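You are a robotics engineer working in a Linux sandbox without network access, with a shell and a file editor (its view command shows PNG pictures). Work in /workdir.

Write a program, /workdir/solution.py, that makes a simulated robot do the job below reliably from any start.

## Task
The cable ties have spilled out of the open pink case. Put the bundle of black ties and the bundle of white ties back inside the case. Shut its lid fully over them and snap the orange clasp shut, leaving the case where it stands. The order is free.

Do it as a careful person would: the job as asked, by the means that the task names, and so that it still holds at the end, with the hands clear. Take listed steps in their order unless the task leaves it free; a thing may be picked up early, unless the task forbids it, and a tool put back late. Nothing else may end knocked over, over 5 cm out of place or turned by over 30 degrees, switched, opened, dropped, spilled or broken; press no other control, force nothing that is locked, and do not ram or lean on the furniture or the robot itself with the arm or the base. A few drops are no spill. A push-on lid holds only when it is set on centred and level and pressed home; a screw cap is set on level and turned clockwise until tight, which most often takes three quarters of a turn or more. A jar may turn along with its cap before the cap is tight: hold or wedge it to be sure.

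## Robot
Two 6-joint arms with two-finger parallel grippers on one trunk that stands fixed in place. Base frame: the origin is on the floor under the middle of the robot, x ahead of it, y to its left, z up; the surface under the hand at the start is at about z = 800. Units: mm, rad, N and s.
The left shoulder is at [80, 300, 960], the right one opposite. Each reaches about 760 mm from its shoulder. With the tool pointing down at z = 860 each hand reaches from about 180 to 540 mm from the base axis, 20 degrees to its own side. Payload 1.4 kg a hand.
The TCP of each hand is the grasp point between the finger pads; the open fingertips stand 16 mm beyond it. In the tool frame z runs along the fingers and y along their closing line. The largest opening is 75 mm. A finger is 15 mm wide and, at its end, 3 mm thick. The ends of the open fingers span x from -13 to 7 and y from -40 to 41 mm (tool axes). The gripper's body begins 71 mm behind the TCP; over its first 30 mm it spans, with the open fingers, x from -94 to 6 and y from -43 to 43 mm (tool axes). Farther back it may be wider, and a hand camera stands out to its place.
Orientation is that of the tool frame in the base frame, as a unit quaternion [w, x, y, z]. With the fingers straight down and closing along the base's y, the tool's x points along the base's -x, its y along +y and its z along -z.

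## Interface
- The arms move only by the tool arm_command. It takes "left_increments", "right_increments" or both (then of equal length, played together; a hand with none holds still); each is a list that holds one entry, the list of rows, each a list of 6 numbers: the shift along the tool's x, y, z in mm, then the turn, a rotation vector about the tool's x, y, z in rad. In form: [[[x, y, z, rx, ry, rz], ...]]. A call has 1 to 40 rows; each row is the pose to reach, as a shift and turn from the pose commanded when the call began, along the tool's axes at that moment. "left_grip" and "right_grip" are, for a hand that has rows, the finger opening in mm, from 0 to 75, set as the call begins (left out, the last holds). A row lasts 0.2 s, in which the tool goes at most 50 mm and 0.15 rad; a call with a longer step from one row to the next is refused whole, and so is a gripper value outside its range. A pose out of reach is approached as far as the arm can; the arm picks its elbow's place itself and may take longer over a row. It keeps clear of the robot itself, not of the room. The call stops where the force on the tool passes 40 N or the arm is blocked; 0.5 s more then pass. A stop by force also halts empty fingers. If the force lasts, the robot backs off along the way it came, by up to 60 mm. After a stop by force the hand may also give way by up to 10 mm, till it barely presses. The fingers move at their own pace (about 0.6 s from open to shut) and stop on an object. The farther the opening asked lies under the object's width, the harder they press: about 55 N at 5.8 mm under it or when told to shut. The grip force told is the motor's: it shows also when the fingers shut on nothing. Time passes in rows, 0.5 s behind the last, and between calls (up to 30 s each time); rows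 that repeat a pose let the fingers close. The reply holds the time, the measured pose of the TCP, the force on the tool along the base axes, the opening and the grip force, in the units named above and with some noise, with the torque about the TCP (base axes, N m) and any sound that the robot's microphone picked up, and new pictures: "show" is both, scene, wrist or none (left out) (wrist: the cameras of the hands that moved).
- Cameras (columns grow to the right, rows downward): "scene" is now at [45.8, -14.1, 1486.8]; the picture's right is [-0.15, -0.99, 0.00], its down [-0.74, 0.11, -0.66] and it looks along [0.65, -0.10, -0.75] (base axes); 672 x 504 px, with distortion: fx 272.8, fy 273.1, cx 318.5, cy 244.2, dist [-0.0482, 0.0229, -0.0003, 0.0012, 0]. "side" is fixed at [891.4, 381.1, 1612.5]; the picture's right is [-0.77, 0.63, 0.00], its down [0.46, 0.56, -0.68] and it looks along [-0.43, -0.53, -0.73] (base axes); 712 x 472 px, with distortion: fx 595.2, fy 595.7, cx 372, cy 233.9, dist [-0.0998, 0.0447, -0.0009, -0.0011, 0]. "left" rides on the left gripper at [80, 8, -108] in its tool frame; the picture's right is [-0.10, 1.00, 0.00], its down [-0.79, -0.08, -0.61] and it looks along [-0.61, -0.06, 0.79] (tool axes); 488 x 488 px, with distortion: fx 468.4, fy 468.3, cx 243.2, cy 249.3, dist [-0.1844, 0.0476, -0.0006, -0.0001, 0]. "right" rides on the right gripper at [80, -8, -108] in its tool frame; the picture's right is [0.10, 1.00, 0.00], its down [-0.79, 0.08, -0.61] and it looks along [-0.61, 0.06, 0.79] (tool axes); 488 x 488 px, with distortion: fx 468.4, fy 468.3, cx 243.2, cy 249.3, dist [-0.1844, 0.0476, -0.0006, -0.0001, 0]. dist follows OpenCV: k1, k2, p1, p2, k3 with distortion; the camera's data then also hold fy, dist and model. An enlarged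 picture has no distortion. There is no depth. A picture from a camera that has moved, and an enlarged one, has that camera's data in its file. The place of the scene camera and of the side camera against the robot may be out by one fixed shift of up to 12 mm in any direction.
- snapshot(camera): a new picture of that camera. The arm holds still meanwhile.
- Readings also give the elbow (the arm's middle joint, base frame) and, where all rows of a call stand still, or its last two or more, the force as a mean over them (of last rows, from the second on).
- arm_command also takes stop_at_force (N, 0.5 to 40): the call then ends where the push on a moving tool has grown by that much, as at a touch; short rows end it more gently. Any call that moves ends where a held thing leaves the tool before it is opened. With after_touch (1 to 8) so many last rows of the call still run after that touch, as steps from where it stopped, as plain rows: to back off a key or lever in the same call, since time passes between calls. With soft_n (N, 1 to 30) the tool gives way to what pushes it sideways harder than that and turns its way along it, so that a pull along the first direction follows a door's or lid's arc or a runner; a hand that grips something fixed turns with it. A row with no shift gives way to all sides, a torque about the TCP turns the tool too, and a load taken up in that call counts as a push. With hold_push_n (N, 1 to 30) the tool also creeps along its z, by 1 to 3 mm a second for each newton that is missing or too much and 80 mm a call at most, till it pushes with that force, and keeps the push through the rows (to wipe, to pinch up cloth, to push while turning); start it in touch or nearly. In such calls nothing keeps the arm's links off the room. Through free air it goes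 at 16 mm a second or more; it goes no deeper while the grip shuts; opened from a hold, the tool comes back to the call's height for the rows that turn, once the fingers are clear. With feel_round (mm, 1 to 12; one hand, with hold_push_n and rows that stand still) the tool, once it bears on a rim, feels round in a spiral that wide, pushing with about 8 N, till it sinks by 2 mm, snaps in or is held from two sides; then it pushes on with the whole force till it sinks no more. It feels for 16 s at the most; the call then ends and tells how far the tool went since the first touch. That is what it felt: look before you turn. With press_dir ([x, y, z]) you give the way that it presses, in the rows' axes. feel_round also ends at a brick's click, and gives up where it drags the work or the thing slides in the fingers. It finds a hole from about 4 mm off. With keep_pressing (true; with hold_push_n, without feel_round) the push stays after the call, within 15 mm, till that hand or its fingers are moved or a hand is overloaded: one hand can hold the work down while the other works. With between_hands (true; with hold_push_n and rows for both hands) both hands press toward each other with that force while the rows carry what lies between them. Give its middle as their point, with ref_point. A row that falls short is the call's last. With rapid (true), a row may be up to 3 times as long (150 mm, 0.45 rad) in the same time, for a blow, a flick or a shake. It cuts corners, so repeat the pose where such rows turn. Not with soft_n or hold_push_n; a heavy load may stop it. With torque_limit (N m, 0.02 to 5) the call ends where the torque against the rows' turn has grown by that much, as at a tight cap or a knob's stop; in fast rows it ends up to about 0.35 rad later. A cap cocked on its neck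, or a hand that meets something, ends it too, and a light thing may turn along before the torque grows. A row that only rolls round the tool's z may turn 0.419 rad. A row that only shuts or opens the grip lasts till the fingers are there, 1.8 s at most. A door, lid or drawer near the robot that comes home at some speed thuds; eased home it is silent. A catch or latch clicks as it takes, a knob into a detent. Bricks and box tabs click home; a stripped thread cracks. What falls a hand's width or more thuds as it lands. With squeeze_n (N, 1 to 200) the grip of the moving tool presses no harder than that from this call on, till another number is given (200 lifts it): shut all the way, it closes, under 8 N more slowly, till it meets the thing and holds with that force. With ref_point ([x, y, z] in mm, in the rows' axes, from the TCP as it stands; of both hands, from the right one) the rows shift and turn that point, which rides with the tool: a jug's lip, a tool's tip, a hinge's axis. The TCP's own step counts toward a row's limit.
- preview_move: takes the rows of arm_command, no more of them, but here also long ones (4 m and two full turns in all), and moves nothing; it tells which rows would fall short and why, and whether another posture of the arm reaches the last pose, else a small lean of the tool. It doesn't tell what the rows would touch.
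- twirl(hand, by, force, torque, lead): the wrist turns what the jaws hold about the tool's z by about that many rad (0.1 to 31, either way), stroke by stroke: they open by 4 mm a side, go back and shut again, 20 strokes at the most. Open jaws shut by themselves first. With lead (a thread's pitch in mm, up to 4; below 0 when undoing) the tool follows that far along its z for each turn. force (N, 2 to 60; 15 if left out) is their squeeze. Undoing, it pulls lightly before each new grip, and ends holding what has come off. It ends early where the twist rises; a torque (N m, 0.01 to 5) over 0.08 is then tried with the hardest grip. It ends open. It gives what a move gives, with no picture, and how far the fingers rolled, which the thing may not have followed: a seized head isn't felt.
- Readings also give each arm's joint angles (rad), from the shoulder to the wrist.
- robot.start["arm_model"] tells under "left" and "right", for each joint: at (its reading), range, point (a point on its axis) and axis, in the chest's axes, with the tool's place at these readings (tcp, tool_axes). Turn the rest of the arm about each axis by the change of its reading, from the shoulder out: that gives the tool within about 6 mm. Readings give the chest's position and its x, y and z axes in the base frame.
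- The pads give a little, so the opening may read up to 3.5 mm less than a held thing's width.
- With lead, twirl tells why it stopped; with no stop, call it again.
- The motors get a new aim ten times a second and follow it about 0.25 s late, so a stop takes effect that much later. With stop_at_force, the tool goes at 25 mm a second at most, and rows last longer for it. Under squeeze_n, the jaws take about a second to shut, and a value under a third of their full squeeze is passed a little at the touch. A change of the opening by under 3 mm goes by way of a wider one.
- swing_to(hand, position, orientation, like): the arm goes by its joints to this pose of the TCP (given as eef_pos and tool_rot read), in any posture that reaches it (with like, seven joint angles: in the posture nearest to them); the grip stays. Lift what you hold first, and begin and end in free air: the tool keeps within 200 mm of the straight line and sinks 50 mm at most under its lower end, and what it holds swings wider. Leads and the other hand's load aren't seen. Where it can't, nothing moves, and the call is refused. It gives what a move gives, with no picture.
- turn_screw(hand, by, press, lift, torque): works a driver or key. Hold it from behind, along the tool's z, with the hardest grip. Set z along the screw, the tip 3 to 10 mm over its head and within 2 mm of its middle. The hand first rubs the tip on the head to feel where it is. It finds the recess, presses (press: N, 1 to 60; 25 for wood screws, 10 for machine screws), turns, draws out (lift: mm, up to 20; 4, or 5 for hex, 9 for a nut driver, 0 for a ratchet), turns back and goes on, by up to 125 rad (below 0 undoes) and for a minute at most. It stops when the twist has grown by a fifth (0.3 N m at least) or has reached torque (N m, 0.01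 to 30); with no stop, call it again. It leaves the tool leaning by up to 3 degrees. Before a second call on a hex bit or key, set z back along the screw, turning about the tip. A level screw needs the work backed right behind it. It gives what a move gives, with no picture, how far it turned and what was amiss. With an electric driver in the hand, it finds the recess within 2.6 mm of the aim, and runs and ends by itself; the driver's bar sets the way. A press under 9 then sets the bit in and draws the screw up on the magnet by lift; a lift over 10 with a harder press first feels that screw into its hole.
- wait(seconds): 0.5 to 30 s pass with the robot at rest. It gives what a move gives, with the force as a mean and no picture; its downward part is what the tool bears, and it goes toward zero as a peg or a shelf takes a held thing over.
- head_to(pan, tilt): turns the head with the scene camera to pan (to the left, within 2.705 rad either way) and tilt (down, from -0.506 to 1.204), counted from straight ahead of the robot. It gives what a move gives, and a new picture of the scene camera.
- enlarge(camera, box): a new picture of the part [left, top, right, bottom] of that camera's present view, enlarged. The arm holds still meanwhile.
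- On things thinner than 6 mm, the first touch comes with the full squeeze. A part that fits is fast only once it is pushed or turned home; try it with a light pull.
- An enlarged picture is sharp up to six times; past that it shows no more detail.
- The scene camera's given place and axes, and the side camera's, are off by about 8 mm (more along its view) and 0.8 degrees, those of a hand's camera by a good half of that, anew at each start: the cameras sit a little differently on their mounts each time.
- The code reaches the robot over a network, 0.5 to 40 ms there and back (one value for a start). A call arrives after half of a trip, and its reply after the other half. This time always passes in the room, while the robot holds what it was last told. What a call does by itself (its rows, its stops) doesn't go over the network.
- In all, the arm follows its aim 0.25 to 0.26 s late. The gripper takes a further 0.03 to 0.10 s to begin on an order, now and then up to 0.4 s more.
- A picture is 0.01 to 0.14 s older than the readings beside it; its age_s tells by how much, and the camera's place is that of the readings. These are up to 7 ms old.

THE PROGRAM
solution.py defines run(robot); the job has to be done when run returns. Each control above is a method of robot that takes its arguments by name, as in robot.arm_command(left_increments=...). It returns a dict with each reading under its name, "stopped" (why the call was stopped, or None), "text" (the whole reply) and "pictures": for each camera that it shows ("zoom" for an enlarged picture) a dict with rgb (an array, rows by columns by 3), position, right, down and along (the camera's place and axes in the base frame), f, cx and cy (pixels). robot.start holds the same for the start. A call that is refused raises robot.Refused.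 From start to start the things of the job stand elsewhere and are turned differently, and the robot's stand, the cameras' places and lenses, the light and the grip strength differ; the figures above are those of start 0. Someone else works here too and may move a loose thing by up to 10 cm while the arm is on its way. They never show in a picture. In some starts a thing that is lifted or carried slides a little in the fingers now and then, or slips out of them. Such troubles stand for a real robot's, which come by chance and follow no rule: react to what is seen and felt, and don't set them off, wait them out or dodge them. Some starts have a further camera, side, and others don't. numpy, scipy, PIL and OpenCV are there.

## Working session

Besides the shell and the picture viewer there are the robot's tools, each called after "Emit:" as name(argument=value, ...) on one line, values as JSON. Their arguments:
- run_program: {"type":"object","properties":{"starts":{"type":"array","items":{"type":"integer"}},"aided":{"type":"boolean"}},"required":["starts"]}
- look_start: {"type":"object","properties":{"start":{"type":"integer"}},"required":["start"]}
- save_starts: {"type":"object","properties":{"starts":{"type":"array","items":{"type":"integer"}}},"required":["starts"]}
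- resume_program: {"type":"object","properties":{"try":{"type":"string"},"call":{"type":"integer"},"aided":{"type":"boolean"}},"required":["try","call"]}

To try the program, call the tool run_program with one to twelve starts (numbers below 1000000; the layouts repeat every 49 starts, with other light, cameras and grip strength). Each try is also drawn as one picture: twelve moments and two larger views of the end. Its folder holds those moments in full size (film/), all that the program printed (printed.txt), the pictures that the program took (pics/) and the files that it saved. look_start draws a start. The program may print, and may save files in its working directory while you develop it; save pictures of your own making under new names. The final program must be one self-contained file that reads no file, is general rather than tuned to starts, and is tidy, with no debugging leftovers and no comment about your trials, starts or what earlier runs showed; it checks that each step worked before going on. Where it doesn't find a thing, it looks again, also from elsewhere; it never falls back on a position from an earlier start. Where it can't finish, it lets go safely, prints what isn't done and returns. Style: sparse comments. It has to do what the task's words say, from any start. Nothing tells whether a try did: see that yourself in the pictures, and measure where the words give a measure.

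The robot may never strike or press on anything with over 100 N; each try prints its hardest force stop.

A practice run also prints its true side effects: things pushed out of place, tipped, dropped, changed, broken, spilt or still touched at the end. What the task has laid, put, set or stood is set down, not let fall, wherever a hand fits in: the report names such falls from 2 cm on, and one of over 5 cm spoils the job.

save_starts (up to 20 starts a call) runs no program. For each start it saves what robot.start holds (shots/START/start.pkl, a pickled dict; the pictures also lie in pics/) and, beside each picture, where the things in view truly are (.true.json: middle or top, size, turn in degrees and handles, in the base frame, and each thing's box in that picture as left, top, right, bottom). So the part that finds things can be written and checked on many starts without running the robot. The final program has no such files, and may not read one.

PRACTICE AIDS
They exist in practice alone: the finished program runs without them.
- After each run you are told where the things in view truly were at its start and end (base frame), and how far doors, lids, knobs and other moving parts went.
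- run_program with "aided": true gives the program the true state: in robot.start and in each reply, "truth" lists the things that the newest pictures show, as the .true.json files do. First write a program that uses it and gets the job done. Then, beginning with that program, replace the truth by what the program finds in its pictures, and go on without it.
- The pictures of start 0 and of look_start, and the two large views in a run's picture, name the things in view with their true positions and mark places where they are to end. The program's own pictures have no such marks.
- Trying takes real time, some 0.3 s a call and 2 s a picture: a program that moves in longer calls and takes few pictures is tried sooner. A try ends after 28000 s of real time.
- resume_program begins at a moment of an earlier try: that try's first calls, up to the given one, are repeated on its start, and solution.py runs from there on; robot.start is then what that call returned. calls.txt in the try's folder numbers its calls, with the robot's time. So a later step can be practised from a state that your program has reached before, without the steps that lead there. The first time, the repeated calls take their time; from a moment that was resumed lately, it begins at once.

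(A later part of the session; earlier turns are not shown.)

Emit:
run_program(starts=[1006,1019,1007,1013,1008,1012,1017,1000,1014,1003,1001,1002], aided=true)

```text
start 1006: the program ran to its end; ended at 258 s after 114 calls; force stops 0; side effects: none; picture: runs/052_start1006/film.png
truly, at the start (base frame, mm): black cable tie bundle middle [367.0, 202.0, 806.0], turned 98.0 degrees; pink case middle [503.0, -84.0, 818.0], turned -8.0 degrees; white cable tie bundle middle [568.0, 143.0, 806.0], turned 88.0 degrees; pink case lid middle [516.0, -2.0, 889.0], turned to 110.0 degrees (shut 0.0, open 110.0); orange case clasp middle [614.0, -101.0, 815.0], turned to 70.0 degrees (shut 0.0, open 70.0); wound stator middle [420.0, -329.0, 824.0], turned 178.0 degrees; wound stator middle [464.0, -330.0, 861.0], turned -92.0 degrees; wound stator middle [508.0, -329.0, 898.0], turned 179.0 degrees; green pen middle [342.0, 365.0, 804.0], turned -110.0 degrees; wound stator middle [419.0, -421.0, 861.0], turned -88.0 degrees; wound stator middle [508.0, -330.0, 824.0], turned -89.0 degrees; wound stator middle [463.0, -422.0, 898.0], turned -180.0 degrees; wound stator middle [375.0, -422.0, 824.0], turned 179.0 degrees; wound stator middle [463.0, -422.0, 824.0], turned 179.0 degrees; wound stator middle [552.0, -329.0, 861.0], turned 179.0 degrees; wound stator middle [552.0, -331.0, 935.0], turned 180.0 degrees
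truly, at the end (base frame, mm): black cable tie bundle middle [501.0, -71.0, 810.0], turned -6.0 degrees; pink case middle [504.0, -87.0, 818.0], turned -8.0 degrees; white cable tie bundle middle [511.0, -114.0, 810.0], turned 172.0 degrees; pink case lid middle [504.0, -88.0, 841.0], turned to -0.0 degrees (shut 0.0, open 110.0); orange case clasp middle [607.0, -101.0, 829.0], turned to 0.0 degrees (shut 0.0, open 70.0); wound stator middle [422.0, -513.0, 898.0], turned 179.0 degrees; wound stator middle [379.0, -514.0, 861.0], turned 179.0 degrees; wound stator middle [419.0, -421.0, 861.0], turned -88.0 degrees; wound stator middle [466.0, -515.0, 935.0], turned 178.0 degrees; wound stator middle [463.0, -422.0, 898.0], turned -180.0 degrees; wound stator middle [375.0, -422.0, 824.0], turned 179.0 degrees; wound stator middle [335.0, -514.0, 824.0], turned -88.0 degrees; wound stator middle [507.0, -421.0, 935.0], turned 179.0 degrees; wound stator middle [509.0, -514.0, 972.0], turned 180.0 degrees; wound stator middle [408.0, -606.0, 898.0], turned 180.0 degrees; wound stator middle [364.0, -605.0, 861.0], turned -179.0 degrees
truly, parts that move: pink case lid turns from 0 (shut) to 110 (open) degrees: 110 at the start, -0 to 110 on the way, -0 at the end; orange case clasp turns from 0 (shut) to 70 (open) degrees: 70 at the start, 0 to 70 on the way, 0 at the end; black-grip vice lever turns from 0 (shut) to 100 (open) degrees: 0 at the start, 0 to 0 on the way, 0 at the end

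start 1019: the program ran to its end; ended at 274 s after 114 calls; force stops 0; side effects: none; picture: runs/052_start1019/film.png
truly, at the start (base frame, mm): black cable tie bundle middle [417.0, 64.0, 806.0], turned -89.0 degrees; pink case middle [709.0, -181.0, 818.0], turned -173.0 degrees; white cable tie bundle middle [587.0, -83.0, 806.0], turned -4.0 degrees; pink case lid middle [718.0, -263.0, 889.0], turned to 110.0 degrees (shut 0.0, open 110.0); orange case clasp middle [597.0, -195.0, 815.0], turned to 70.0 degrees (shut 0.0, open 70.0); wound stator middle [420.0, -379.0, 824.0], turned 178.0 degrees; wound stator middle [464.0, -380.0, 861.0], turned -92.0 degrees; wound stator middle [508.0, -379.0, 898.0], turned 179.0 degrees; wound stator middle [508.0, -380.0, 824.0], turned -89.0 degrees; green pen middle [342.0, 182.0, 804.0], turned -110.0 degrees; wound stator middle [419.0, -471.0, 861.0], turned -88.0 degrees; wound stator middle [552.0, -379.0, 861.0], turned 179.0 degrees; wound stator middle [552.0, -381.0, 935.0], turned 180.0 degrees; wound stator middle [375.0, -472.0, 824.0], turned 179.0 degrees; wound stator middle [463.0, -472.0, 898.0], turned -180.0 degrees; wound stator middle [463.0, -472.0, 824.0], turned 179.0 degrees
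truly, at the end (base frame, mm): black cable tie bundle middle [715.0, -152.0, 810.0], turned -171.0 degrees; pink case middle [714.0, -176.0, 818.0], turned -171.0 degrees; white cable tie bundle middle [710.0, -199.0, 810.0], turned 7.0 degrees; pink case lid middle [713.0, -175.0, 841.0], turned to -0.0 degrees (shut 0.0, open 110.0); orange case clasp middle [611.0, -193.0, 829.0], turned to 0.0 degrees (shut 0.0, open 70.0); wound stator middle [419.0, -471.0, 861.0], turned -88.0 degrees; wound stator middle [463.0, -472.0, 898.0], turned -180.0 degrees; wound stator middle [422.0, -563.0, 898.0], turned 179.0 degrees; wound stator middle [379.0, -564.0, 861.0], turned 179.0 degrees; wound stator middle [375.0, -472.0, 824.0], turned 179.0 degrees; wound stator middle [466.0, -565.0, 935.0], turned 178.0 degrees; slotted stator middle [372.0, 550.0, 836.0], turned -149.0 degrees; wound stator middle [507.0, -471.0, 935.0], turned 179.0 degrees; wound stator middle [335.0, -564.0, 824.0], turned -88.0 degrees; wound stator middle [464.0, -380.0, 861.0], turned -92.0 degrees; wound stator middle [420.0, -379.0, 824.0], turned 178.0 degrees
truly, parts that move: pink case lid turns from 0 (shut) to 110 (open) degrees: 110 at the start, -0 to 110 on the way, -0 at the end; orange case clasp turns from 0 (shut) to 70 (open) degrees: 70 at the start, 0 to 70 on the way, 0 at the end; black-grip vice lever turns from 0 (shut) to 100 (open) degrees: 0 at the start, 0 to 0 on the way, 0 at the end; black-grip vice jaw slides from -14 (shut) to 2 (open) mm: -0 at the start, -0 to -0 on the way, -0 at the end

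start 1007: the program ran to its end; ended at 214 s after 100 calls; force stops 0; side effects: none; picture: runs/052_start1007/film.png
truly, at the start (base frame, mm): black cable tie bundle middle [368.0, 5.0, 806.0], turned -20.0 degrees; pink case middle [408.0, -151.0, 818.0], turned -93.0 degrees; white cable tie bundle middle [603.0, 8.0, 806.0], turned 36.0 degrees; pink case lid middle [490.0, -156.0, 889.0], turned to 110.0 degrees (shut 0.0, open 110.0); orange case clasp middle [403.0, -263.0, 815.0], turned to 70.0 degrees (shut 0.0, open 70.0); wound stator middle [420.0, -379.0, 824.0], turned 178.0 degrees; wound stator middle [464.0, -380.0, 861.0], turned -92.0 degrees; wound stator middle [508.0, -379.0, 898.0], turned 179.0 degrees; wound stator middle [508.0, -380.0, 824.0], turned -89.0 degrees; green pen middle [283.0, 242.0, 804.0], turned -110.0 degrees; wound stator middle [552.0, -379.0, 861.0], turned 179.0 degrees; wound stator middle [419.0, -471.0, 861.0], turned -88.0 degrees; wound stator middle [552.0, -381.0, 935.0], turned 180.0 degrees; wound stator middle [375.0, -472.0, 824.0], turned 179.0 degrees; tally book middle [534.0, 208.0, 804.0], turned -172.0 degrees; wound stator middle [463.0, -472.0, 898.0], turned -180.0 degrees
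truly, at the end (base frame, mm): black cable tie bundle middle [426.0, -150.0, 810.0], turned 87.0 degrees; pink case middle [408.0, -146.0, 818.0], turned -94.0 degrees; white cable tie bundle middle [389.0, -151.0, 810.0], turned 88.0 degrees; pink case lid middle [407.0, -146.0, 841.0], turned to -0.0 degrees (shut 0.0, open 110.0); orange case clasp middle [400.0, -249.0, 829.0], turned to 0.0 degrees (shut 0.0, open 70.0); wound stator middle [419.0, -471.0, 861.0], turned -88.0 degrees; wound stator middle [463.0, -472.0, 898.0], turned -180.0 degrees; wound stator middle [422.0, -563.0, 898.0], turned 179.0 degrees; wound stator middle [375.0, -472.0, 824.0], turned 179.0 degrees; wound stator middle [379.0, -564.0, 861.0], turned 179.0 degrees; wound stator middle [466.0, -565.0, 935.0], turned 178.0 degrees; wound stator middle [507.0, -471.0, 935.0], turned 179.0 degrees; slotted stator middle [372.0, 550.0, 836.0], turned -149.0 degrees; wound stator middle [335.0, -564.0, 824.0], turned -88.0 degrees; wound stator middle [464.0, -380.0, 861.0], turned -92.0 degrees; wound stator middle [420.0, -379.0, 824.0], turned 178.0 degrees
truly, parts that move: pink case lid turns from 0 (shut) to 110 (open) degrees: 110 at the start, -0 to 110 on the way, -0 at the end; orange case clasp turns from 0 (shut) to 70 (open) degrees: 70 at the start, 0 to 70 on the way, 0 at the end; black-grip vice lever turns from 0 (shut) to 100 (open) degrees: 0 at the start, 0 to 0 on the way, 0 at the end; black-grip vice jaw slides from -14 (shut) to 2 (open) mm: -0 at the start, -0 to -0 on the way, -0 at the end
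Stopped: the clasp is not shut over the lid. Not done: shutting the clasp.

start 1013: the program ran to its end; ended at 481 s after 174 calls; force stops 0; side effects: none; picture: runs/052_start1013/film.png
truly, at the start (base frame, mm): black cable tie bundle middle [502.0, -7.0, 806.0], turned -85.0 degrees; pink case middle [650.0, -166.0, 818.0], turned -15.0 degrees; white cable tie bundle middle [611.0, -17.0, 806.0], turned 38.0 degrees; pink case lid middle [672.0, -86.0, 889.0], turned to 110.0 degrees (shut 0.0, open 110.0); orange case clasp middle [759.0, -194.0, 815.0], turned to 70.0 degrees (shut 0.0, open 70.0); wound stator middle [470.0, -329.0, 824.0], turned 178.0 degrees; green pen middle [392.0, 238.0, 804.0], turned -110.0 degrees; wound stator middle [514.0, -330.0, 861.0], turned -92.0 degrees; wound stator middle [425.0, -422.0, 824.0], turned 179.0 degrees; wound stator middle [469.0, -421.0, 861.0], turned -88.0 degrees; wound stator middle [558.0, -329.0, 898.0], turned 179.0 degrees; wound stator middle [513.0, -422.0, 898.0], turned -180.0 degrees; wound stator middle [558.0, -330.0, 824.0], turned -89.0 degrees; wound stator middle [557.0, -423.0, 861.0], turned 178.0 degrees; wound stator middle [557.0, -421.0, 935.0], turned 179.0 degrees; wound stator middle [602.0, -329.0, 861.0], turned 179.0 degrees
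truly, at the end (base frame, mm): black cable tie bundle middle [639.0, -179.0, 810.0], turned 167.0 degrees; pink case middle [644.0, -166.0, 818.0], turned -16.0 degrees; white cable tie bundle middle [646.0, -138.0, 810.0], turned -16.0 degrees; pink case lid middle [645.0, -166.0, 841.0], turned to -0.0 degrees (shut 0.0, open 110.0); orange case clasp middle [744.0, -194.0, 829.0], turned to 0.3 degrees (shut 0.0, open 70.0); wound stator middle [429.0, -514.0, 861.0], turned 179.0 degrees; wound stator middle [472.0, -513.0, 898.0], turned 179.0 degrees; wound stator middle [385.0, -514.0, 824.0], turned -88.0 degrees; wound stator middle [469.0, -421.0, 861.0], turned -88.0 degrees; wound stator middle [425.0, -422.0, 824.0], turned 179.0 degrees; wound stator middle [516.0, -515.0, 935.0], turned 178.0 degrees; wound stator middle [513.0, -422.0, 898.0], turned -180.0 degrees; wound stator middle [414.0, -605.0, 861.0], turned -179.0 degrees; wound stator middle [458.0, -606.0, 898.0], turned 180.0 degrees; wound stator middle [370.0, -607.0, 824.0], turned 179.0 degrees; wound stator middle [559.0, -514.0, 972.0], turned 180.0 degrees
truly, parts that move: pink case lid turns from 0 (shut) to 110 (open) degrees: 110 at the start, -0 to 110 on the way, -0 at the end; orange case clasp turns from 0 (shut) to 70 (open) degrees: 70 at the start, 0.3 to 70 on the way, 0.3 at the end; black-grip vice lever turns from 0 (shut) to 100 (open) degrees: 0 at the start, 0 to 0 on the way, 0 at the end

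start 1008: the program ran to its end; ended at 223 s after 105 calls; force stops 0; side effects: none; picture: runs/052_start1008/film.png
truly, at the start (base frame, mm): black cable tie bundle middle [298.0, 90.0, 806.0], turned -18.0 degrees; pink case middle [441.0, -106.0, 818.0], turned -91.0 degrees; white cable tie bundle middle [590.0, 19.0, 806.0], turned -29.0 degrees; pink case lid middle [524.0, -108.0, 889.0], turned to 110.0 degrees (shut 0.0, open 110.0); orange case clasp middle [439.0, -218.0, 815.0], turned to 70.0 degrees (shut 0.0, open 70.0); wound stator middle [370.0, -379.0, 824.0], turned 178.0 degrees; green pen middle [292.0, 318.0, 804.0], turned -110.0 degrees; wound stator middle [414.0, -380.0, 861.0], turned -92.0 degrees; tally book middle [544.0, 284.0, 804.0], turned -172.0 degrees; wound stator middle [458.0, -379.0, 898.0], turned 179.0 degrees; wound stator middle [325.0, -472.0, 824.0], turned 179.0 degrees; wound stator middle [369.0, -471.0, 861.0], turned -88.0 degrees; wound stator middle [458.0, -380.0, 824.0], turned -89.0 degrees; wound stator middle [413.0, -472.0, 898.0], turned -180.0 degrees; wound stator middle [413.0, -472.0, 824.0], turned 179.0 degrees; wound stator middle [502.0, -379.0, 861.0], turned 179.0 degrees
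truly, at the end (base frame, mm): black cable tie bundle middle [457.0, -114.0, 810.0], turned 89.0 degrees; pink case middle [441.0, -106.0, 818.0], turned -91.0 degrees; white cable tie bundle middle [421.0, -110.0, 810.0], turned 91.0 degrees; pink case lid middle [440.0, -107.0, 841.0], turned to -0.0 degrees (shut 0.0, open 110.0); orange case clasp middle [439.0, -210.0, 829.0], turned to 0.0 degrees (shut 0.0, open 70.0); wound stator middle [413.0, -472.0, 898.0], turned -180.0 degrees; wound stator middle [372.0, -563.0, 898.0], turned 179.0 degrees; wound stator middle [369.0, -471.0, 861.0], turned -88.0 degrees; wound stator middle [416.0, -565.0, 935.0], turned 178.0 degrees; wound stator middle [457.0, -471.0, 935.0], turned 179.0 degrees; wound stator middle [329.0, -564.0, 861.0], turned 179.0 degrees; wound stator middle [459.0, -564.0, 972.0], turned 180.0 degrees; wound stator middle [325.0, -472.0, 824.0], turned 179.0 degrees; wound stator middle [501.0, -471.0, 972.0], turned 179.0 degrees; slotted stator middle [322.0, 550.0, 836.0], turned -149.0 degrees; wound stator middle [414.0, -380.0, 861.0], turned -92.0 degrees
truly, parts that move: pink case lid turns from 0 (shut) to 110 (open) degrees: 110 at the start, -0 to 110 on the way, -0 at the end; orange case clasp turns from 0 (shut) to 70 (open) degrees: 70 at the start, 0 to 70 on the way, 0 at the end; black-grip vice lever turns from 0 (shut) to 100 (open) degrees: 0 at the start, 0 to 0 on the way, 0 at the end; black-grip vice jaw slides from -14 (shut) to 2 (open) mm: -0 at the start, -0 to -0 on the way, -0 at the end

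start 1012: the program ran to its end; ended at 217 s after 101 calls; force stops 0; side effects: none; picture: runs/052_start1012/film.png
truly, at the start (base frame, mm): black cable tie bundle middle [348.0, 35.0, 806.0], turned -178.0 degrees; pink case middle [486.0, -182.0, 818.0], turned -1.0 degrees; white cable tie bundle middle [702.0, -54.0, 806.0], turned 80.0 degrees; pink case lid middle [488.0, -99.0, 889.0], turned to 110.0 degrees (shut 0.0, open 110.0); orange case clasp middle [598.0, -184.0, 815.0], turned to 70.0 degrees (shut 0.0, open 70.0); wound stator middle [420.0, -329.0, 824.0], turned 178.0 degrees; wound stator middle [464.0, -330.0, 861.0], turned -92.0 degrees; wound stator middle [508.0, -329.0, 898.0], turned 179.0 degrees; green pen middle [342.0, 223.0, 804.0], turned -110.0 degrees; wound stator middle [419.0, -421.0, 861.0], turned -88.0 degrees; wound stator middle [508.0, -330.0, 824.0], turned -89.0 degrees; wound stator middle [375.0, -422.0, 824.0], turned 179.0 degrees; wound stator middle [463.0, -422.0, 898.0], turned -180.0 degrees; wound stator middle [463.0, -422.0, 824.0], turned 179.0 degrees; wound stator middle [552.0, -329.0, 861.0], turned 179.0 degrees; wound stator middle [552.0, -331.0, 935.0], turned 180.0 degrees
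truly, at the end (base frame, mm): black cable tie bundle middle [479.0, -200.0, 810.0], turned 178.0 degrees; pink case middle [480.0, -184.0, 818.0], turned -1.0 degrees; white cable tie bundle middle [484.0, -154.0, 810.0], turned 7.0 degrees; pink case lid middle [481.0, -184.0, 841.0], turned to -0.0 degrees (shut 0.0, open 110.0); orange case clasp middle [584.0, -186.0, 829.0], turned to 0.0 degrees (shut 0.0, open 70.0); wound stator middle [422.0, -513.0, 898.0], turned 179.0 degrees; wound stator middle [379.0, -514.0, 861.0], turned 179.0 degrees; wound stator middle [466.0, -515.0, 935.0], turned 178.0 degrees; wound stator middle [419.0, -421.0, 861.0], turned -88.0 degrees; wound stator middle [463.0, -422.0, 898.0], turned -180.0 degrees; wound stator middle [335.0, -514.0, 824.0], turned -88.0 degrees; wound stator middle [375.0, -422.0, 824.0], turned 179.0 degrees; wound stator middle [509.0, -514.0, 972.0], turned 180.0 degrees; wound stator middle [507.0, -421.0, 935.0], turned 179.0 degrees; wound stator middle [408.0, -606.0, 898.0], turned 180.0 degrees; wound stator middle [364.0, -605.0, 861.0], turned -179.0 degrees
truly, parts that move: pink case lid turns from 0 (shut) to 110 (open) degrees: 110 at the start, -0 to 110 on the way, -0 at the end; orange case clasp turns from 0 (shut) to 70 (open) degrees: 70 at the start, 0 to 70 on the way, 0 at the end; black-grip vice lever turns from 0 (shut) to 100 (open) degrees: 0 at the start, 0 to 0 on the way, 0 at the end

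start 1017: the program ran to its end; ended at 268 s after 119 calls; force stops 0; side effects: none; picture: runs/052_start1017/film.png
truly, at the start (base frame, mm): black cable tie bundle middle [337.0, 42.0, 806.0], turned -57.0 degrees; pink case middle [648.0, -139.0, 818.0], turned 94.0 degrees; white cable tie bundle middle [506.0, -28.0, 806.0], turned -127.0 degrees; pink case lid middle [566.0, -143.0, 889.0], turned to 110.0 degrees (shut 0.0, open 110.0); orange case clasp middle [641.0, -27.0, 815.0], turned to 70.0 degrees (shut 0.0, open 70.0); wound stator middle [420.0, -329.0, 824.0], turned 178.0 degrees; wound stator middle [464.0, -330.0, 861.0], turned -92.0 degrees; wound stator middle [508.0, -329.0, 898.0], turned 179.0 degrees; green pen middle [342.0, 234.0, 804.0], turned -110.0 degrees; wound stator middle [419.0, -421.0, 861.0], turned -88.0 degrees; wound stator middle [508.0, -330.0, 824.0], turned -89.0 degrees; wound stator middle [375.0, -422.0, 824.0], turned 179.0 degrees; wound stator middle [463.0, -422.0, 898.0], turned -180.0 degrees; wound stator middle [463.0, -422.0, 824.0], turned 179.0 degrees; wound stator middle [552.0, -329.0, 861.0], turned 179.0 degrees; wound stator middle [552.0, -331.0, 935.0], turned 180.0 degrees
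truly, at the end (base frame, mm): black cable tie bundle middle [684.0, -140.0, 810.0], turned -93.0 degrees; pink case middle [655.0, -142.0, 818.0], turned 90.0 degrees; white cable tie bundle middle [677.0, -137.0, 822.0], turned -93.0 degrees; pink case lid middle [656.0, -141.0, 841.0], turned to -0.0 degrees (shut 0.0, open 110.0); orange case clasp middle [656.0, -37.0, 829.0], turned to 1.9 degrees (shut 0.0, open 70.0); wound stator middle [422.0, -513.0, 898.0], turned 179.0 degrees; wound stator middle [379.0, -514.0, 861.0], turned 179.0 degrees; wound stator middle [466.0, -515.0, 935.0], turned 178.0 degrees; wound stator middle [419.0, -421.0, 861.0], turned -88.0 degrees; wound stator middle [463.0, -422.0, 898.0], turned -180.0 degrees; wound stator middle [335.0, -514.0, 824.0], turned -88.0 degrees; wound stator middle [375.0, -422.0, 824.0], turned 179.0 degrees; wound stator middle [509.0, -514.0, 972.0], turned 180.0 degrees; wound stator middle [507.0, -421.0, 935.0], turned 179.0 degrees; wound stator middle [408.0, -606.0, 898.0], turned 180.0 degrees; wound stator middle [364.0, -605.0, 861.0], turned -179.0 degrees
truly, parts that move: pink case lid turns from 0 (shut) to 110 (open) degrees: 110 at the start, -0 to 110 on the way, -0 at the end; orange case clasp turns from 0 (shut) to 70 (open) degrees: 70 at the start, 1.9 to 70 on the way, 1.9 at the end; black-grip vice lever turns from 0 (shut) to 100 (open) degrees: 0 at the start, 0 to 0 on the way, 0 at the end

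start 1000: the program ran to its end; ended at 290 s after 126 calls; force stops 0; side effects: none; picture: runs/052_start1000/film.png
truly, at the start (base frame, mm): black cable tie bundle middle [360.0, 64.0, 806.0], turned 5.0 degrees; pink case middle [692.0, -195.0, 818.0], turned 93.0 degrees; white cable tie bundle middle [575.0, -29.0, 806.0], turned -86.0 degrees; pink case lid middle [610.0, -199.0, 889.0], turned to 110.0 degrees (shut 0.0, open 110.0); orange case clasp middle [686.0, -83.0, 815.0], turned to 70.0 degrees (shut 0.0, open 70.0); wound stator middle [420.0, -379.0, 824.0], turned 178.0 degrees; wound stator middle [464.0, -380.0, 861.0], turned -92.0 degrees; wound stator middle [508.0, -379.0, 898.0], turned 179.0 degrees; green pen middle [342.0, 199.0, 804.0], turned -110.0 degrees; wound stator middle [508.0, -380.0, 824.0], turned -89.0 degrees; wound stator middle [419.0, -471.0, 861.0], turned -88.0 degrees; wound stator middle [552.0, -379.0, 861.0], turned 179.0 degrees; wound stator middle [552.0, -381.0, 935.0], turned 180.0 degrees; wound stator middle [375.0, -472.0, 824.0], turned 179.0 degrees; wound stator middle [463.0, -472.0, 898.0], turned -180.0 degrees; wound stator middle [463.0, -472.0, 824.0], turned 179.0 degrees
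truly, at the end (base frame, mm): black cable tie bundle middle [721.0, -195.0, 810.0], turned -84.0 degrees; pink case middle [694.0, -199.0, 818.0], turned 91.0 degrees; white cable tie bundle middle [695.0, -190.0, 819.0], turned -105.0 degrees; pink case lid middle [694.0, -198.0, 841.0], turned to -0.0 degrees (shut 0.0, open 110.0); orange case clasp middle [692.0, -94.0, 829.0], turned to 0.0 degrees (shut 0.0, open 70.0); wound stator middle [419.0, -471.0, 861.0], turned -88.0 degrees; wound stator middle [463.0, -472.0, 898.0], turned -180.0 degrees; wound stator middle [422.0, -563.0, 898.0], turned 179.0 degrees; wound stator middle [375.0, -472.0, 824.0], turned 179.0 degrees; wound stator middle [379.0, -564.0, 861.0], turned 179.0 degrees; wound stator middle [466.0, -565.0, 935.0], turned 178.0 degrees; slotted stator middle [372.0, 550.0, 836.0], turned -149.0 degrees; wound stator middle [507.0, -471.0, 935.0], turned 179.0 degrees; wound stator middle [335.0, -564.0, 824.0], turned -88.0 degrees; wound stator middle [464.0, -380.0, 861.0], turned -92.0 degrees; wound stator middle [420.0, -379.0, 824.0], turned 178.0 degrees
truly, parts that move: pink case lid turns from 0 (shut) to 110 (open) degrees: 110 at the start, -0 to 110 on the way, -0 at the end; orange case clasp turns from 0 (shut) to 70 (open) degrees: 70 at the start, 0 to 70 on the way, 0 at the end; black-grip vice lever turns from 0 (shut) to 100 (open) degrees: 0 at the start, 0 to 0 on the way, 0 at the end

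start 1014: the program ran to its end; ended at 218 s after 98 calls; force stops 0; side effects: none; picture: runs/052_start1014/film.png
truly, at the start (base frame, mm): black cable tie bundle middle [307.0, 38.0, 806.0], turned -94.0 degrees; pink case middle [477.0, -58.0, 818.0], turned 166.0 degrees; white cable tie bundle middle [650.0, -30.0, 806.0], turned -90.0 degrees; pink case lid middle [455.0, -138.0, 889.0], turned to 110.0 degrees (shut 0.0, open 110.0); orange case clasp middle [368.0, -30.0, 815.0], turned to 70.0 degrees (shut 0.0, open 70.0); wound stator middle [370.0, -329.0, 824.0], turned 178.0 degrees; green pen middle [323.0, 292.0, 804.0], turned -110.0 degrees; wound stator middle [414.0, -330.0, 861.0], turned -92.0 degrees; wound stator middle [325.0, -422.0, 824.0], turned 179.0 degrees; wound stator middle [369.0, -421.0, 861.0], turned -88.0 degrees; wound stator middle [458.0, -329.0, 898.0], turned 179.0 degrees; wound stator middle [413.0, -422.0, 898.0], turned -180.0 degrees; wound stator middle [458.0, -330.0, 824.0], turned -89.0 degrees; wound stator middle [413.0, -422.0, 824.0], turned 179.0 degrees; wound stator middle [457.0, -423.0, 861.0], turned 178.0 degrees; wound stator middle [502.0, -329.0, 861.0], turned 179.0 degrees
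truly, at the end (base frame, mm): black cable tie bundle middle [489.0, -42.0, 810.0], turned 166.0 degrees; pink case middle [480.0, -58.0, 818.0], turned 166.0 degrees; white cable tie bundle middle [482.0, -80.0, 810.0], turned 168.0 degrees; pink case lid middle [479.0, -57.0, 841.0], turned to -0.0 degrees (shut 0.0, open 110.0); orange case clasp middle [379.0, -33.0, 829.0], turned to 0.0 degrees (shut 0.0, open 70.0); wound stator middle [372.0, -513.0, 898.0], turned 179.0 degrees; wound stator middle [416.0, -515.0, 935.0], turned 178.0 degrees; wound stator middle [413.0, -422.0, 898.0], turned -180.0 degrees; wound stator middle [369.0, -421.0, 861.0], turned -88.0 degrees; wound stator middle [329.0, -514.0, 861.0], turned 179.0 degrees; wound stator middle [459.0, -514.0, 972.0], turned 180.0 degrees; wound stator middle [457.0, -421.0, 935.0], turned 179.0 degrees; wound stator middle [325.0, -422.0, 824.0], turned 179.0 degrees; wound stator middle [501.0, -421.0, 972.0], turned 179.0 degrees; wound stator middle [285.0, -514.0, 824.0], turned -88.0 degrees; wound stator middle [503.0, -514.0, 1009.0], turned -89.0 degrees
truly, parts that move: pink case lid turns from 0 (shut) to 110 (open) degrees: 110 at the start, -0 to 110 on the way, -0 at the end; orange case clasp turns from 0 (shut) to 70 (open) degrees: 70 at the start, 0 to 70 on the way, 0 at the end; black-grip vice lever turns from 0 (shut) to 100 (open) degrees: 0 at the start, 0 to 0 on the way, 0 at the end; black-grip vice jaw slides from -14 (shut) to 2 (open) mm: -0 at the start, -0 to -0 on the way, -0 at the end

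start 1003: the program ran to its end; ended at 324 s after 133 calls; force stops 0; side effects: none; picture: runs/052_start1003/film.png
truly, at the start (base frame, mm): black cable tie bundle middle [335.0, -136.0, 806.0], turned -133.0 degrees; pink case middle [645.0, -211.0, 818.0], turned -10.0 degrees; white cable tie bundle middle [480.0, -93.0, 806.0], turned -77.0 degrees; pink case lid middle [661.0, -130.0, 889.0], turned to 110.0 degrees (shut 0.0, open 110.0); orange case clasp middle [756.0, -231.0, 815.0], turned to 70.0 degrees (shut 0.0, open 70.0); wound stator middle [370.0, -379.0, 824.0], turned 178.0 degrees; wound stator middle [414.0, -380.0, 861.0], turned -92.0 degrees; wound stator middle [458.0, -379.0, 898.0], turned 179.0 degrees; wound stator middle [458.0, -380.0, 824.0], turned -89.0 degrees; wound stator middle [325.0, -472.0, 824.0], turned 179.0 degrees; wound stator middle [369.0, -471.0, 861.0], turned -88.0 degrees; green pen middle [292.0, 155.0, 804.0], turned -110.0 degrees; wound stator middle [413.0, -472.0, 898.0], turned -180.0 degrees; wound stator middle [413.0, -472.0, 824.0], turned 179.0 degrees; wound stator middle [502.0, -379.0, 861.0], turned 179.0 degrees; wound stator middle [502.0, -381.0, 935.0], turned 180.0 degrees
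truly, at the end (base frame, mm): black cable tie bundle middle [641.0, -227.0, 810.0], turned 168.0 degrees; pink case middle [640.0, -209.0, 818.0], turned -13.0 degrees; white cable tie bundle middle [644.0, -182.0, 810.0], turned 165.0 degrees; pink case lid middle [641.0, -210.0, 841.0], turned to -0.0 degrees (shut 0.0, open 110.0); orange case clasp middle [742.0, -232.0, 829.0], turned to 0.2 degrees (shut 0.0, open 70.0); wound stator middle [413.0, -472.0, 898.0], turned -180.0 degrees; wound stator middle [369.0, -471.0, 861.0], turned -88.0 degrees; wound stator middle [372.0, -563.0, 898.0], turned 179.0 degrees; wound stator middle [416.0, -565.0, 935.0], turned 178.0 degrees; wound stator middle [457.0, -471.0, 935.0], turned 179.0 degrees; wound stator middle [329.0, -564.0, 861.0], turned 179.0 degrees; wound stator middle [459.0, -564.0, 972.0], turned 180.0 degrees; wound stator middle [325.0, -472.0, 824.0], turned 179.0 degrees; wound stator middle [501.0, -471.0, 972.0], turned 179.0 degrees; wound stator middle [414.0, -380.0, 861.0], turned -92.0 degrees; wound stator middle [458.0, -379.0, 898.0], turned 179.0 degrees
truly, parts that move: pink case lid turns from 0 (shut) to 110 (open) degrees: 110 at the start, -0 to 110 on the way, -0 at the end; orange case clasp turns from 0 (shut) to 70 (open) degrees: 70 at the start, 0.2 to 70 on the way, 0.2 at the end; black-grip vice lever turns from 0 (shut) to 100 (open) degrees: 0 at the start, 0 to 0 on the way, 0 at the end; black-grip vice jaw slides from -14 (shut) to 2 (open) mm: -0 at the start, -0 to -0 on the way, -0 at the end

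start 1001: the program ran to its end; ended at 231 s after 112 calls; force stops 0; side effects: ties on the floor; picture: runs/052_start1001/film.png
truly, at the start (base frame, mm): black cable tie bundle middle [380.0, 215.0, 806.0], turned -144.0 degrees; pink case middle [447.0, -39.0, 818.0], turned -179.0 degrees; white cable tie bundle middle [646.0, 122.0, 806.0], turned 171.0 degrees; pink case lid middle [448.0, -122.0, 889.0], turned to 110.0 degrees (shut 0.0, open 110.0); orange case clasp middle [335.0, -41.0, 815.0], turned to 70.0 degrees (shut 0.0, open 70.0); wound stator middle [375.0, -372.0, 824.0], turned 179.0 degrees; green pen middle [342.0, 381.0, 804.0], turned -110.0 degrees; wound stator middle [420.0, -279.0, 824.0], turned 178.0 degrees; wound stator middle [419.0, -371.0, 861.0], turned -88.0 degrees; wound stator middle [464.0, -280.0, 861.0], turned -92.0 degrees; wound stator middle [463.0, -372.0, 898.0], turned -180.0 degrees; wound stator middle [335.0, -464.0, 824.0], turned -88.0 degrees; wound stator middle [379.0, -464.0, 861.0], turned 179.0 degrees; wound stator middle [463.0, -372.0, 824.0], turned 179.0 degrees; wound stator middle [422.0, -463.0, 898.0], turned 179.0 degrees; wound stator middle [508.0, -279.0, 898.0], turned 179.0 degrees
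truly, at the end (base frame, mm): black cable tie bundle middle [439.0, -24.0, 810.0], turned -178.0 degrees; pink case middle [446.0, -40.0, 818.0], turned -179.0 degrees; white cable tie bundle middle [-1.0, 635.0, 6.0], turned -177.0 degrees; pink case lid middle [447.0, -122.0, 889.0], turned to 110.0 degrees (shut 0.0, open 110.0); orange case clasp middle [334.0, -42.0, 815.0], turned to 70.0 degrees (shut 0.0, open 70.0); wound stator middle [420.0, -279.0, 824.0], turned 178.0 degrees; wound stator middle [464.0, -280.0, 861.0], turned -92.0 degrees; wound stator middle [508.0, -279.0, 898.0], turned 179.0 degrees; wound stator middle [419.0, -371.0, 861.0], turned -88.0 degrees; wound stator middle [375.0, -372.0, 824.0], turned 179.0 degrees; wound stator middle [463.0, -372.0, 898.0], turned -180.0 degrees; wound stator middle [552.0, -281.0, 935.0], turned 180.0 degrees; wound stator middle [507.0, -371.0, 935.0], turned 179.0 degrees; wound stator middle [508.0, -280.0, 824.0], turned -89.0 degrees; green pen middle [342.0, 381.0, 804.0], turned -110.0 degrees; wound stator middle [463.0, -372.0, 824.0], turned 179.0 degrees
truly, parts that move: pink case lid turns from 0 (shut) to 110 (open) degrees: 110 at the start, 110 to 110 on the way, 110 at the end; orange case clasp turns from 0 (shut) to 70 (open) degrees: 70 at the start, 70 to 70 on the way, 70 at the end; black-grip vice lever turns from 0 (shut) to 100 (open) degrees: 0 at the start, 0 to 0 on the way, 0 at the end; black-grip vice jaw slides from -14 (shut) to 2 (open) mm: -0 at the start, -0 to -0 on the way, -0 at the end
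Stopped: the white bundle was not found. Not done: putting the bundles in, shutting the lid, shutting the clasp.

start 1002: the program ran to its end; ended at 241 s after 108 calls; force stops 0; side effects: none; picture: runs/052_start1002/film.png
truly, at the start (base frame, mm): black cable tie bundle middle [453.0, 84.0, 806.0], turned -69.0 degrees; pink case middle [514.0, -115.0, 818.0], turned -159.0 degrees; white cable tie bundle middle [727.0, 21.0, 806.0], turned -136.0 degrees; pink case lid middle [543.0, -192.0, 889.0], turned to 110.0 degrees (shut 0.0, open 110.0); orange case clasp middle [409.0, -155.0, 815.0], turned to 70.0 degrees (shut 0.0, open 70.0); green pen middle [392.0, 235.0, 804.0], turned -110.0 degrees; wound stator middle [425.0, -372.0, 824.0], turned 179.0 degrees; wound stator middle [470.0, -279.0, 824.0], turned 178.0 degrees; wound stator middle [469.0, -371.0, 861.0], turned -88.0 degrees; wound stator middle [385.0, -464.0, 824.0], turned -88.0 degrees; wound stator middle [429.0, -464.0, 861.0], turned 179.0 degrees; wound stator middle [514.0, -280.0, 861.0], turned -92.0 degrees; wound stator middle [513.0, -372.0, 898.0], turned -180.0 degrees; wound stator middle [513.0, -372.0, 824.0], turned 179.0 degrees; wound stator middle [472.0, -463.0, 898.0], turned 179.0 degrees; wound stator middle [472.0, -463.0, 824.0], turned -89.0 degrees
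truly, at the end (base frame, mm): black cable tie bundle middle [510.0, -95.0, 810.0], turned -159.0 degrees; pink case middle [514.0, -113.0, 818.0], turned -158.0 degrees; white cable tie bundle middle [520.0, -133.0, 810.0], turned -157.0 degrees; pink case lid middle [513.0, -113.0, 841.0], turned to -0.0 degrees (shut 0.0, open 110.0); orange case clasp middle [417.0, -152.0, 829.0], turned to 0.0 degrees (shut 0.0, open 70.0); wound stator middle [429.0, -464.0, 861.0], turned 179.0 degrees; wound stator middle [472.0, -463.0, 898.0], turned 179.0 degrees; wound stator middle [385.0, -464.0, 824.0], turned -88.0 degrees; wound stator middle [414.0, -555.0, 861.0], turned -179.0 degrees; wound stator middle [458.0, -556.0, 898.0], turned 180.0 degrees; wound stator middle [516.0, -465.0, 935.0], turned 178.0 degrees; wound stator middle [370.0, -557.0, 824.0], turned 179.0 degrees; wound stator middle [469.0, -371.0, 861.0], turned -88.0 degrees; wound stator middle [425.0, -372.0, 824.0], turned 179.0 degrees; wound stator middle [502.0, -556.0, 935.0], turned -90.0 degrees; wound stator middle [513.0, -372.0, 898.0], turned -180.0 degrees
truly, parts that move: pink case lid turns from 0 (shut) to 110 (open) degrees: 110 at the start, -0 to 110 on the way, -0 at the end; orange case clasp turns from 0 (shut) to 70 (open) degrees: 70 at the start, 0 to 70 on the way, 0 at the end; black-grip vice lever turns from 0 (shut) to 100 (open) degrees: 0 at the start, 0 to 0 on the way, 0 at the end
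```

```bash
cd /workdir && cut -c1-220 runs/052_start1001/log.txt; echo ------; tail -12 runs/052_start1007/log.txt | cut -c1-220; grep -h mount runs/052_*/log.txt | awk '{printf "%s/%s ",$4,$5}'
```

```text
#4 survey black [378.33 215.79 806.  ] 0.87
#4 survey white [644.32 122.23 806.  ] 0.88
#4 plan_carry right [  2.2   -0.7   -0.01  -0.    -0.05   0.08   3.08 -18.98   5.36   0.     0.01   0.11   0.99] 6.2
#7 mount right 1 1.0
#7 look case 808 1.0 [-0.1 -0.   0. ] [110.1  73.9] gaze -0.74
#10 look case 972 0.99 [ 0.5 -0.5  0. ] [110.1  74.7] gaze -0.79
#10 plan_carry right [  3.32  -0.63   0.01  -0.02   2.26   0.11   0.11 -18.98   4.38   0.01  -0.     0.14   1.  ] 6.5
#13 look for black [-1.1  9.   0. ] 0.88
#13 exact [  0.56  -0.66   0.01  -0.01   0.81   0.15   1.21 -18.98   0.44   0.01  -0.     0.14   1.  ] 3.9
#19 gripped 24.8 [1.2 5.3 5. ]
#23 look case 728 1.0 [ 0.9 -3.1  0. ] [109.9  68.3] gaze -0.86
#23 lay [ -0.06 -19.44   0.     0.01  -0.     0.14   1.  ] 0.8137193429766058 INHAND [-7. -0.  2.] yaw 1 tilt 46
#26 in place 0.046
#28 release 24.8 [-1.2  0.1 -0.8] INHAND [-6. -1.  2.] yaw 0 tilt 8
#30 plan_look right  1.7
#33 look case 920 1.0 [-2.3  1.6  0. ] [110.   71.6] gaze -0.81
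#33 inside black [  7.3 -16.3   9. ] 1 0.73 TRUE [  8. -15.  10.] yaw 1 tilt 0
#33 inside white [ 71.6 -60.8   6. ] 22 0.13 TRUE [-202. -158.    6.] yaw -10 tilt 0
#33 plan_carry left [ 1.36  0.54  0.01  0.   -0.06  0.98  0.15 22.65  0.   -0.01 -0.    0.17  0.36] 3.7
#37 mount left 1 1.2
#37 look case 888 1.0 [-0. -0.  0.] [109.9  72.9] gaze -0.75
#40 look case 580 1.0 [0.1 1.1 0. ] [110.7  10.2] gaze -0.87
#40 plan_carry right [39.87  0.83 -0.2   0.31  0.04  0.57 -0.38 21.94  0.    0.   -0.    0.41  0.2 ] 13.2
#44 look for white [4.5 9.1 0. ] 0.73
#44 exact [42.07  0.84 -0.25  0.34  0.17  0.7   0.01 19.75  0.   -0.01  0.    0.25  0.23] 14.7
#52 gripped 26.2 [5.1 3.9 0.3]
#56 look case 744 1.0 [0.1 0.1 0. ] [110.   67.9] gaze -0.82
#56 lay [ 0.01 20.91  0.   -0.03 -0.01  0.25  0.23] 2.0178518834635035 INHAND [87. -6. -0.] yaw -12 tilt 57
#59 in place 0.045
#67    !! stopped in row 1 (right hand): the held thing left the tool; the commanded pose is now the measured one {'heard': 'thud'}
#70 survey black [374.56 -23.37 833.12] 0.38
#70 survey white [504.2  332.12 806.  ] 0.23
#72 survey black [374.71 -23.54 833.12] 0.38
#72 survey white [504.22 332.08 806.  ] 0.23
#72 plan_look right  2.7
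#75 look case 864 1.0 [-2.2 -0.1  0. ] [110.   71.5] gaze -0.8
#75 inside black [  7.  -16.8   9. ] 1 0.71 TRUE [  7. -16.  10.] yaw 1 tilt 0
#75 inside white [-60.4  46.1  42. ] 21 0.14 TRUE [ 435. -683. -794.] yaw 2 tilt 0
#75 plan_look right  7.1
#78 look for white [ -44.3 -104.3    0. ] 0.15
#78 plan_look right  2.6
#81 look for white [ 18. 108.   3.] 0.15
#81 plan_look right  2.2
#84 look for white [ 54.4 -43.8   0. ] 0.29
#84 plan_look right  1.3
#87 look for white [ 80.4 -33.7  26.3] 0.1
#87 plan_look right  4.5
#90 look for white [-43.6   8.6   0. ] 0.27
#90 plan_look right  5.3
#93 look for white [-34.1 -84.6   0. ] 0.15
#93 plan_look right  7.4
#96 look for white [ 36.5 101.1   0. ] 0.18
#96 plan_look right  5.2
#99 look for white [-78.7  92.8  36. ] 0.15
#99 plan_look right  1.6
#102 look for white [49.9 40.2  0. ] 0.32
#105 look for white [11.1 -0.5  0. ] 0.29
#105 plan_look right  4.1
#108 look for white [ -1.7 -66.6   0. ] 0.14
#108 plan_look right  1.5
#111 look for white [-74.3  49.6  21.4] 0.19
------
#75 mount left 1 2.2
#75 look case 600 1.0 [-0.1 -0.   0. ] [-1.1 72.5] gaze -0.82
#78 look case 636 1.0 [0.9 0.4 0. ] [-0.9 72.7] gaze -0.83
#78 share 10 right [-29.82   0.02   0.4   -0.01   0.08]
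#86 look case 400 1.0 [-1.7 -0.1  0. ] [-0.1 69.9] gaze -0.77
#86 clasp 1.46 69.94061938855204 case d[0. 0. 0.] dyaw 0.0 tilt 0 lid -0.0 clasp 70.0
#86 hook [11.15  0.96 -0.01  1.9  -0.05  8.55] 7 0.9547878264554555
#95 look case 364 0.99 [-0.1  3.5  0. ] [0.  1.1] gaze -0.76
#95 clasp 0.69 1.0678387504865123 case d[0. 5. 0.] dyaw -1.0 tilt 0 lid -0.0 clasp 0.0
#100 survey black [ 355.75 -116.01  806.  ] 0.16
#100 survey white [631.94 220.94 806.  ] 0.32
#100 clasp in survey 2.5461867536218135 case d[0. 5. 0.] dyaw -1.0 tilt 0 lid -0.0 clasp 0.0
1/0.9 1/1.6 1/1.0 1/1.2 1/2.8 2/4.2 1/2.7 1/1.8 1/2.1 1/4.4 1/1.1 1/2.2 1/0.2 1/3.1 1/1.6 1/1.4 1/8.1 1/2.1 1/3.8 1/5.7 1/9.8 1/2.3 1/2.1 1/2.4 
```

```bash
cd /workdir && cat tr.py; python3 tr.py 052_start1001 44 69 | cut -c1-230; ls runs/052_start1001/pics | head -50
```

```text
import pickle,sys,numpy as np
np.set_printoptions(suppress=True,linewidth=200,precision=1)
L=pickle.load(open(f'runs/{sys.argv[1]}/log.pkl','rb'))
a,b=int(sys.argv[2]),int(sys.argv[3])
for i,(name,kw,o) in enumerate(L):
    if not a<=i<=b: continue
    T={t['name']:t for t in o.get('truth',[])}
    s='%3d %-11s'%(i,name[:11])
    for side in('left','right'):
        if side+'_increments' in kw:
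            s+=' %s n%2d %s gap %2.0f F%s'%(side[0],len(kw[side+'_increments'][0]),np.array(o[side+'_eef_pos']).round(),o[side+'_finger_gap'],np.array(o[side+'_contact_force']).round())
    for n,k in(('pink case','C'),('black cable tie bundle','B'),('white cable tie bundle','W')):
        if n in T: s+=' %s%s %d'%(k,np.array(T[n]['centre']).round(),T[n]['yaw'])
    if 'pink case lid' in T: s+=' lid %s'%T['pink case lid']['now']
    if 'orange case clasp' in T: s+=' cl %s'%T['orange case clasp']['now']
    print(s,o.get('stopped') or '')
 44 snapshot    C[447. -39. 818.] -179 B[439. -24. 810.] -178 W[646. 122. 806.] 171 lid 110.0 cl 70.0 
 45 arm_command r n13 [569. 131. 890.] gap 46 F[7. 4. 0.] C[447. -39. 818.] -179 B[439. -24. 810.] -178 W[567. 148. 806.] 171 lid 110.0 cl 70.0 
 46 arm_command r n 4 [591. 141. 857.] gap 46 F[-12. -10.   0.] C[447. -39. 818.] -179 B[439. -24. 810.] -178 W[567. 148. 806.] 171 lid 110.0 cl 70.0 
 47 arm_command r n 1 [590. 140. 850.] gap 46 F[-6. -6.  1.] C[447. -39. 818.] -179 B[439. -24. 810.] -178 W[567. 148. 806.] 171 lid 110.0 cl 70.0 
 48 arm_command r n 1 [588. 139. 853.] gap 46 F[-8. -6.  0.] C[447. -39. 818.] -179 B[439. -24. 810.] -178 W[567. 148. 806.] 171 lid 110.0 cl 70.0 
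 49 arm_command r n 3 [593. 142. 847.] gap 46 F[-14. -12.   1.] C[447. -39. 818.] -179 B[439. -24. 810.] -178 W[567. 148. 806.] 171 lid 110.0 cl 70.0 
 50 arm_command r n 1 [595. 142. 845.] gap 46 F[-10.  -7.   0.] C[447. -39. 818.] -179 B[439. -24. 810.] -178 W[567. 148. 806.] 171 lid 110.0 cl 70.0 
 51 arm_command r n 2 [600. 147. 844.] gap 36 F[10. 10.  0.] C[447. -39. 818.] -179 B[439. -24. 810.] -178 W[566. 144. 806.] 169 lid 110.0 cl 70.0 
 52 arm_command r n 2 [599. 146. 844.] gap 26 F[-4. -3.  0.] C[447. -39. 818.] -179 B[439. -24. 810.] -178 W[567. 137. 807.] 180 lid 110.0 cl 70.0 
 53 arm_command r n 4 [568. 130. 891.] gap 26 F[10. 10. -1.] C[447. -39. 818.] -179 B[439. -24. 810.] -178 W[538. 120. 853.] 180 lid 110.0 cl 70.0 
 54 arm_command r n17 [402. -91. 964.] gap 26 F[7. 5. 3.] C[447. -39. 818.] -179 B[439. -24. 810.] -178 W[ 393. -134.  975.] -125 lid 110.0 cl 70.0 
 55 wait        C[447. -39. 818.] -179 B[439. -24. 810.] -178 W[ 393. -134.  975.] -124 lid 110.0 cl 70.0 
 56 snapshot    C[447. -39. 818.] -179 B[439. -24. 810.] -178 W[ 393. -134.  975.] -124 lid 110.0 cl 70.0 
 57 arm_command r n17 [388. -47. 899.] gap 26 F[ 4.  4. -0.] C[447. -39. 818.] -179 B[439. -24. 810.] -178 W[359. -55. 867.] 171 lid 110.0 cl 70.0 
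 58 wait        C[447. -39. 818.] -179 B[439. -24. 810.] -178 W[359. -55. 867.] 172 lid 110.0 cl 70.0 
 59 snapshot    C[447. -39. 818.] -179 B[439. -24. 810.] -178 W[359. -55. 867.] 172 lid 110.0 cl 70.0 
 60 arm_command r n 4 [392. -42. 866.] gap 25 F[-2. -1.  7.] C[448. -38. 818.] -179 B[440. -23. 810.] -178 W[365. -53. 843.] 174 lid 110.0 cl 70.0 
 61 arm_command r n 1 [393. -43. 864.] gap 25 F[-1. -1.  6.] C[448. -38. 818.] -179 B[440. -23. 810.] -178 W[366. -52. 843.] 174 lid 110.0 cl 70.0 
 62 arm_command r n 1 [393. -42. 862.] gap 25 F[-1. -1.  6.] C[448. -38. 818.] -179 B[440. -23. 810.] -178 W[366. -52. 842.] 174 lid 110.0 cl 70.0 
 63 arm_command r n 1 [392. -42. 861.] gap 25 F[-2. -2.  4.] C[448. -38. 818.] -179 B[440. -23. 810.] -178 W[366. -53. 842.] 175 lid 110.0 cl 70.0 
 64 arm_command r n 4 [394. -41. 853.] gap 25 F[-1. -1.  8.] C[448. -38. 818.] -179 B[440. -23. 810.] -178 W[369. -53. 840.] 175 lid 110.0 cl 70.0 
 65 arm_command r n 1 [393. -41. 852.] gap 25 F[-1. -1.  7.] C[448. -38. 818.] -179 B[440. -23. 810.] -178 W[370. -53. 839.] 176 lid 110.0 cl 70.0 
 66 arm_command r n 4 [387. -48. 886.] gap 25 F[ 1.  2. -2.] C[446. -40. 818.] -179 B[439. -24. 810.] -178 W[361. -60. 872.] 175 lid 110.0 cl 70.0 
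 67 arm_command r n16 [388. -48. 888.] gap  0 F[1. 0. 2.] C[446. -40. 818.] -179 B[439. -24. 810.] -178 W[-90. 480. 126.] 111 lid 110.0 cl 70.0 stopped in row 1 (right hand): the held thing left the tool; the commanded pose is now
 68 arm_command r n25 [ 254. -434. 1075.] gap  0 F[ 1. -0.  3.] C[446. -40. 818.] -179 B[439. -24. 810.] -178 W[ -1. 635.   6.] -177 lid 110.0 cl 70.0 
 69 head_to     C[446. -40. 818.] -179 B[439. -24. 810.] -178 W[ -1. 635.   6.] -177 lid 110.0 cl 70.0 
000_left.json
000_left.png
000_right.json
000_right.png
000_scene.json
000_scene.png
000_side.json
000_side.png
004_scene.json
004_scene.png
005_zoom.json
005_zoom.png
009_right.json
009_right.png
013_right.json
013_right.png
016_right.json
016_right.png
028_right.json
028_right.png
032_right.json
032_right.png
041_right.json
041_right.png
047_left.json
047_left.png
051_left.json
051_left.png
057_right.json
057_right.png
072_right.json
072_right.png
076_right.json
076_right.png
088_scene.json
088_scene.png
089_zoom.json
089_zoom.png
090_scene.json
090_scene.png
091_zoom.json
091_zoom.png
095_right.json
095_right.png
098_right.json
098_right.png
102_right.json
102_right.png
105_right.json
105_right.png
```

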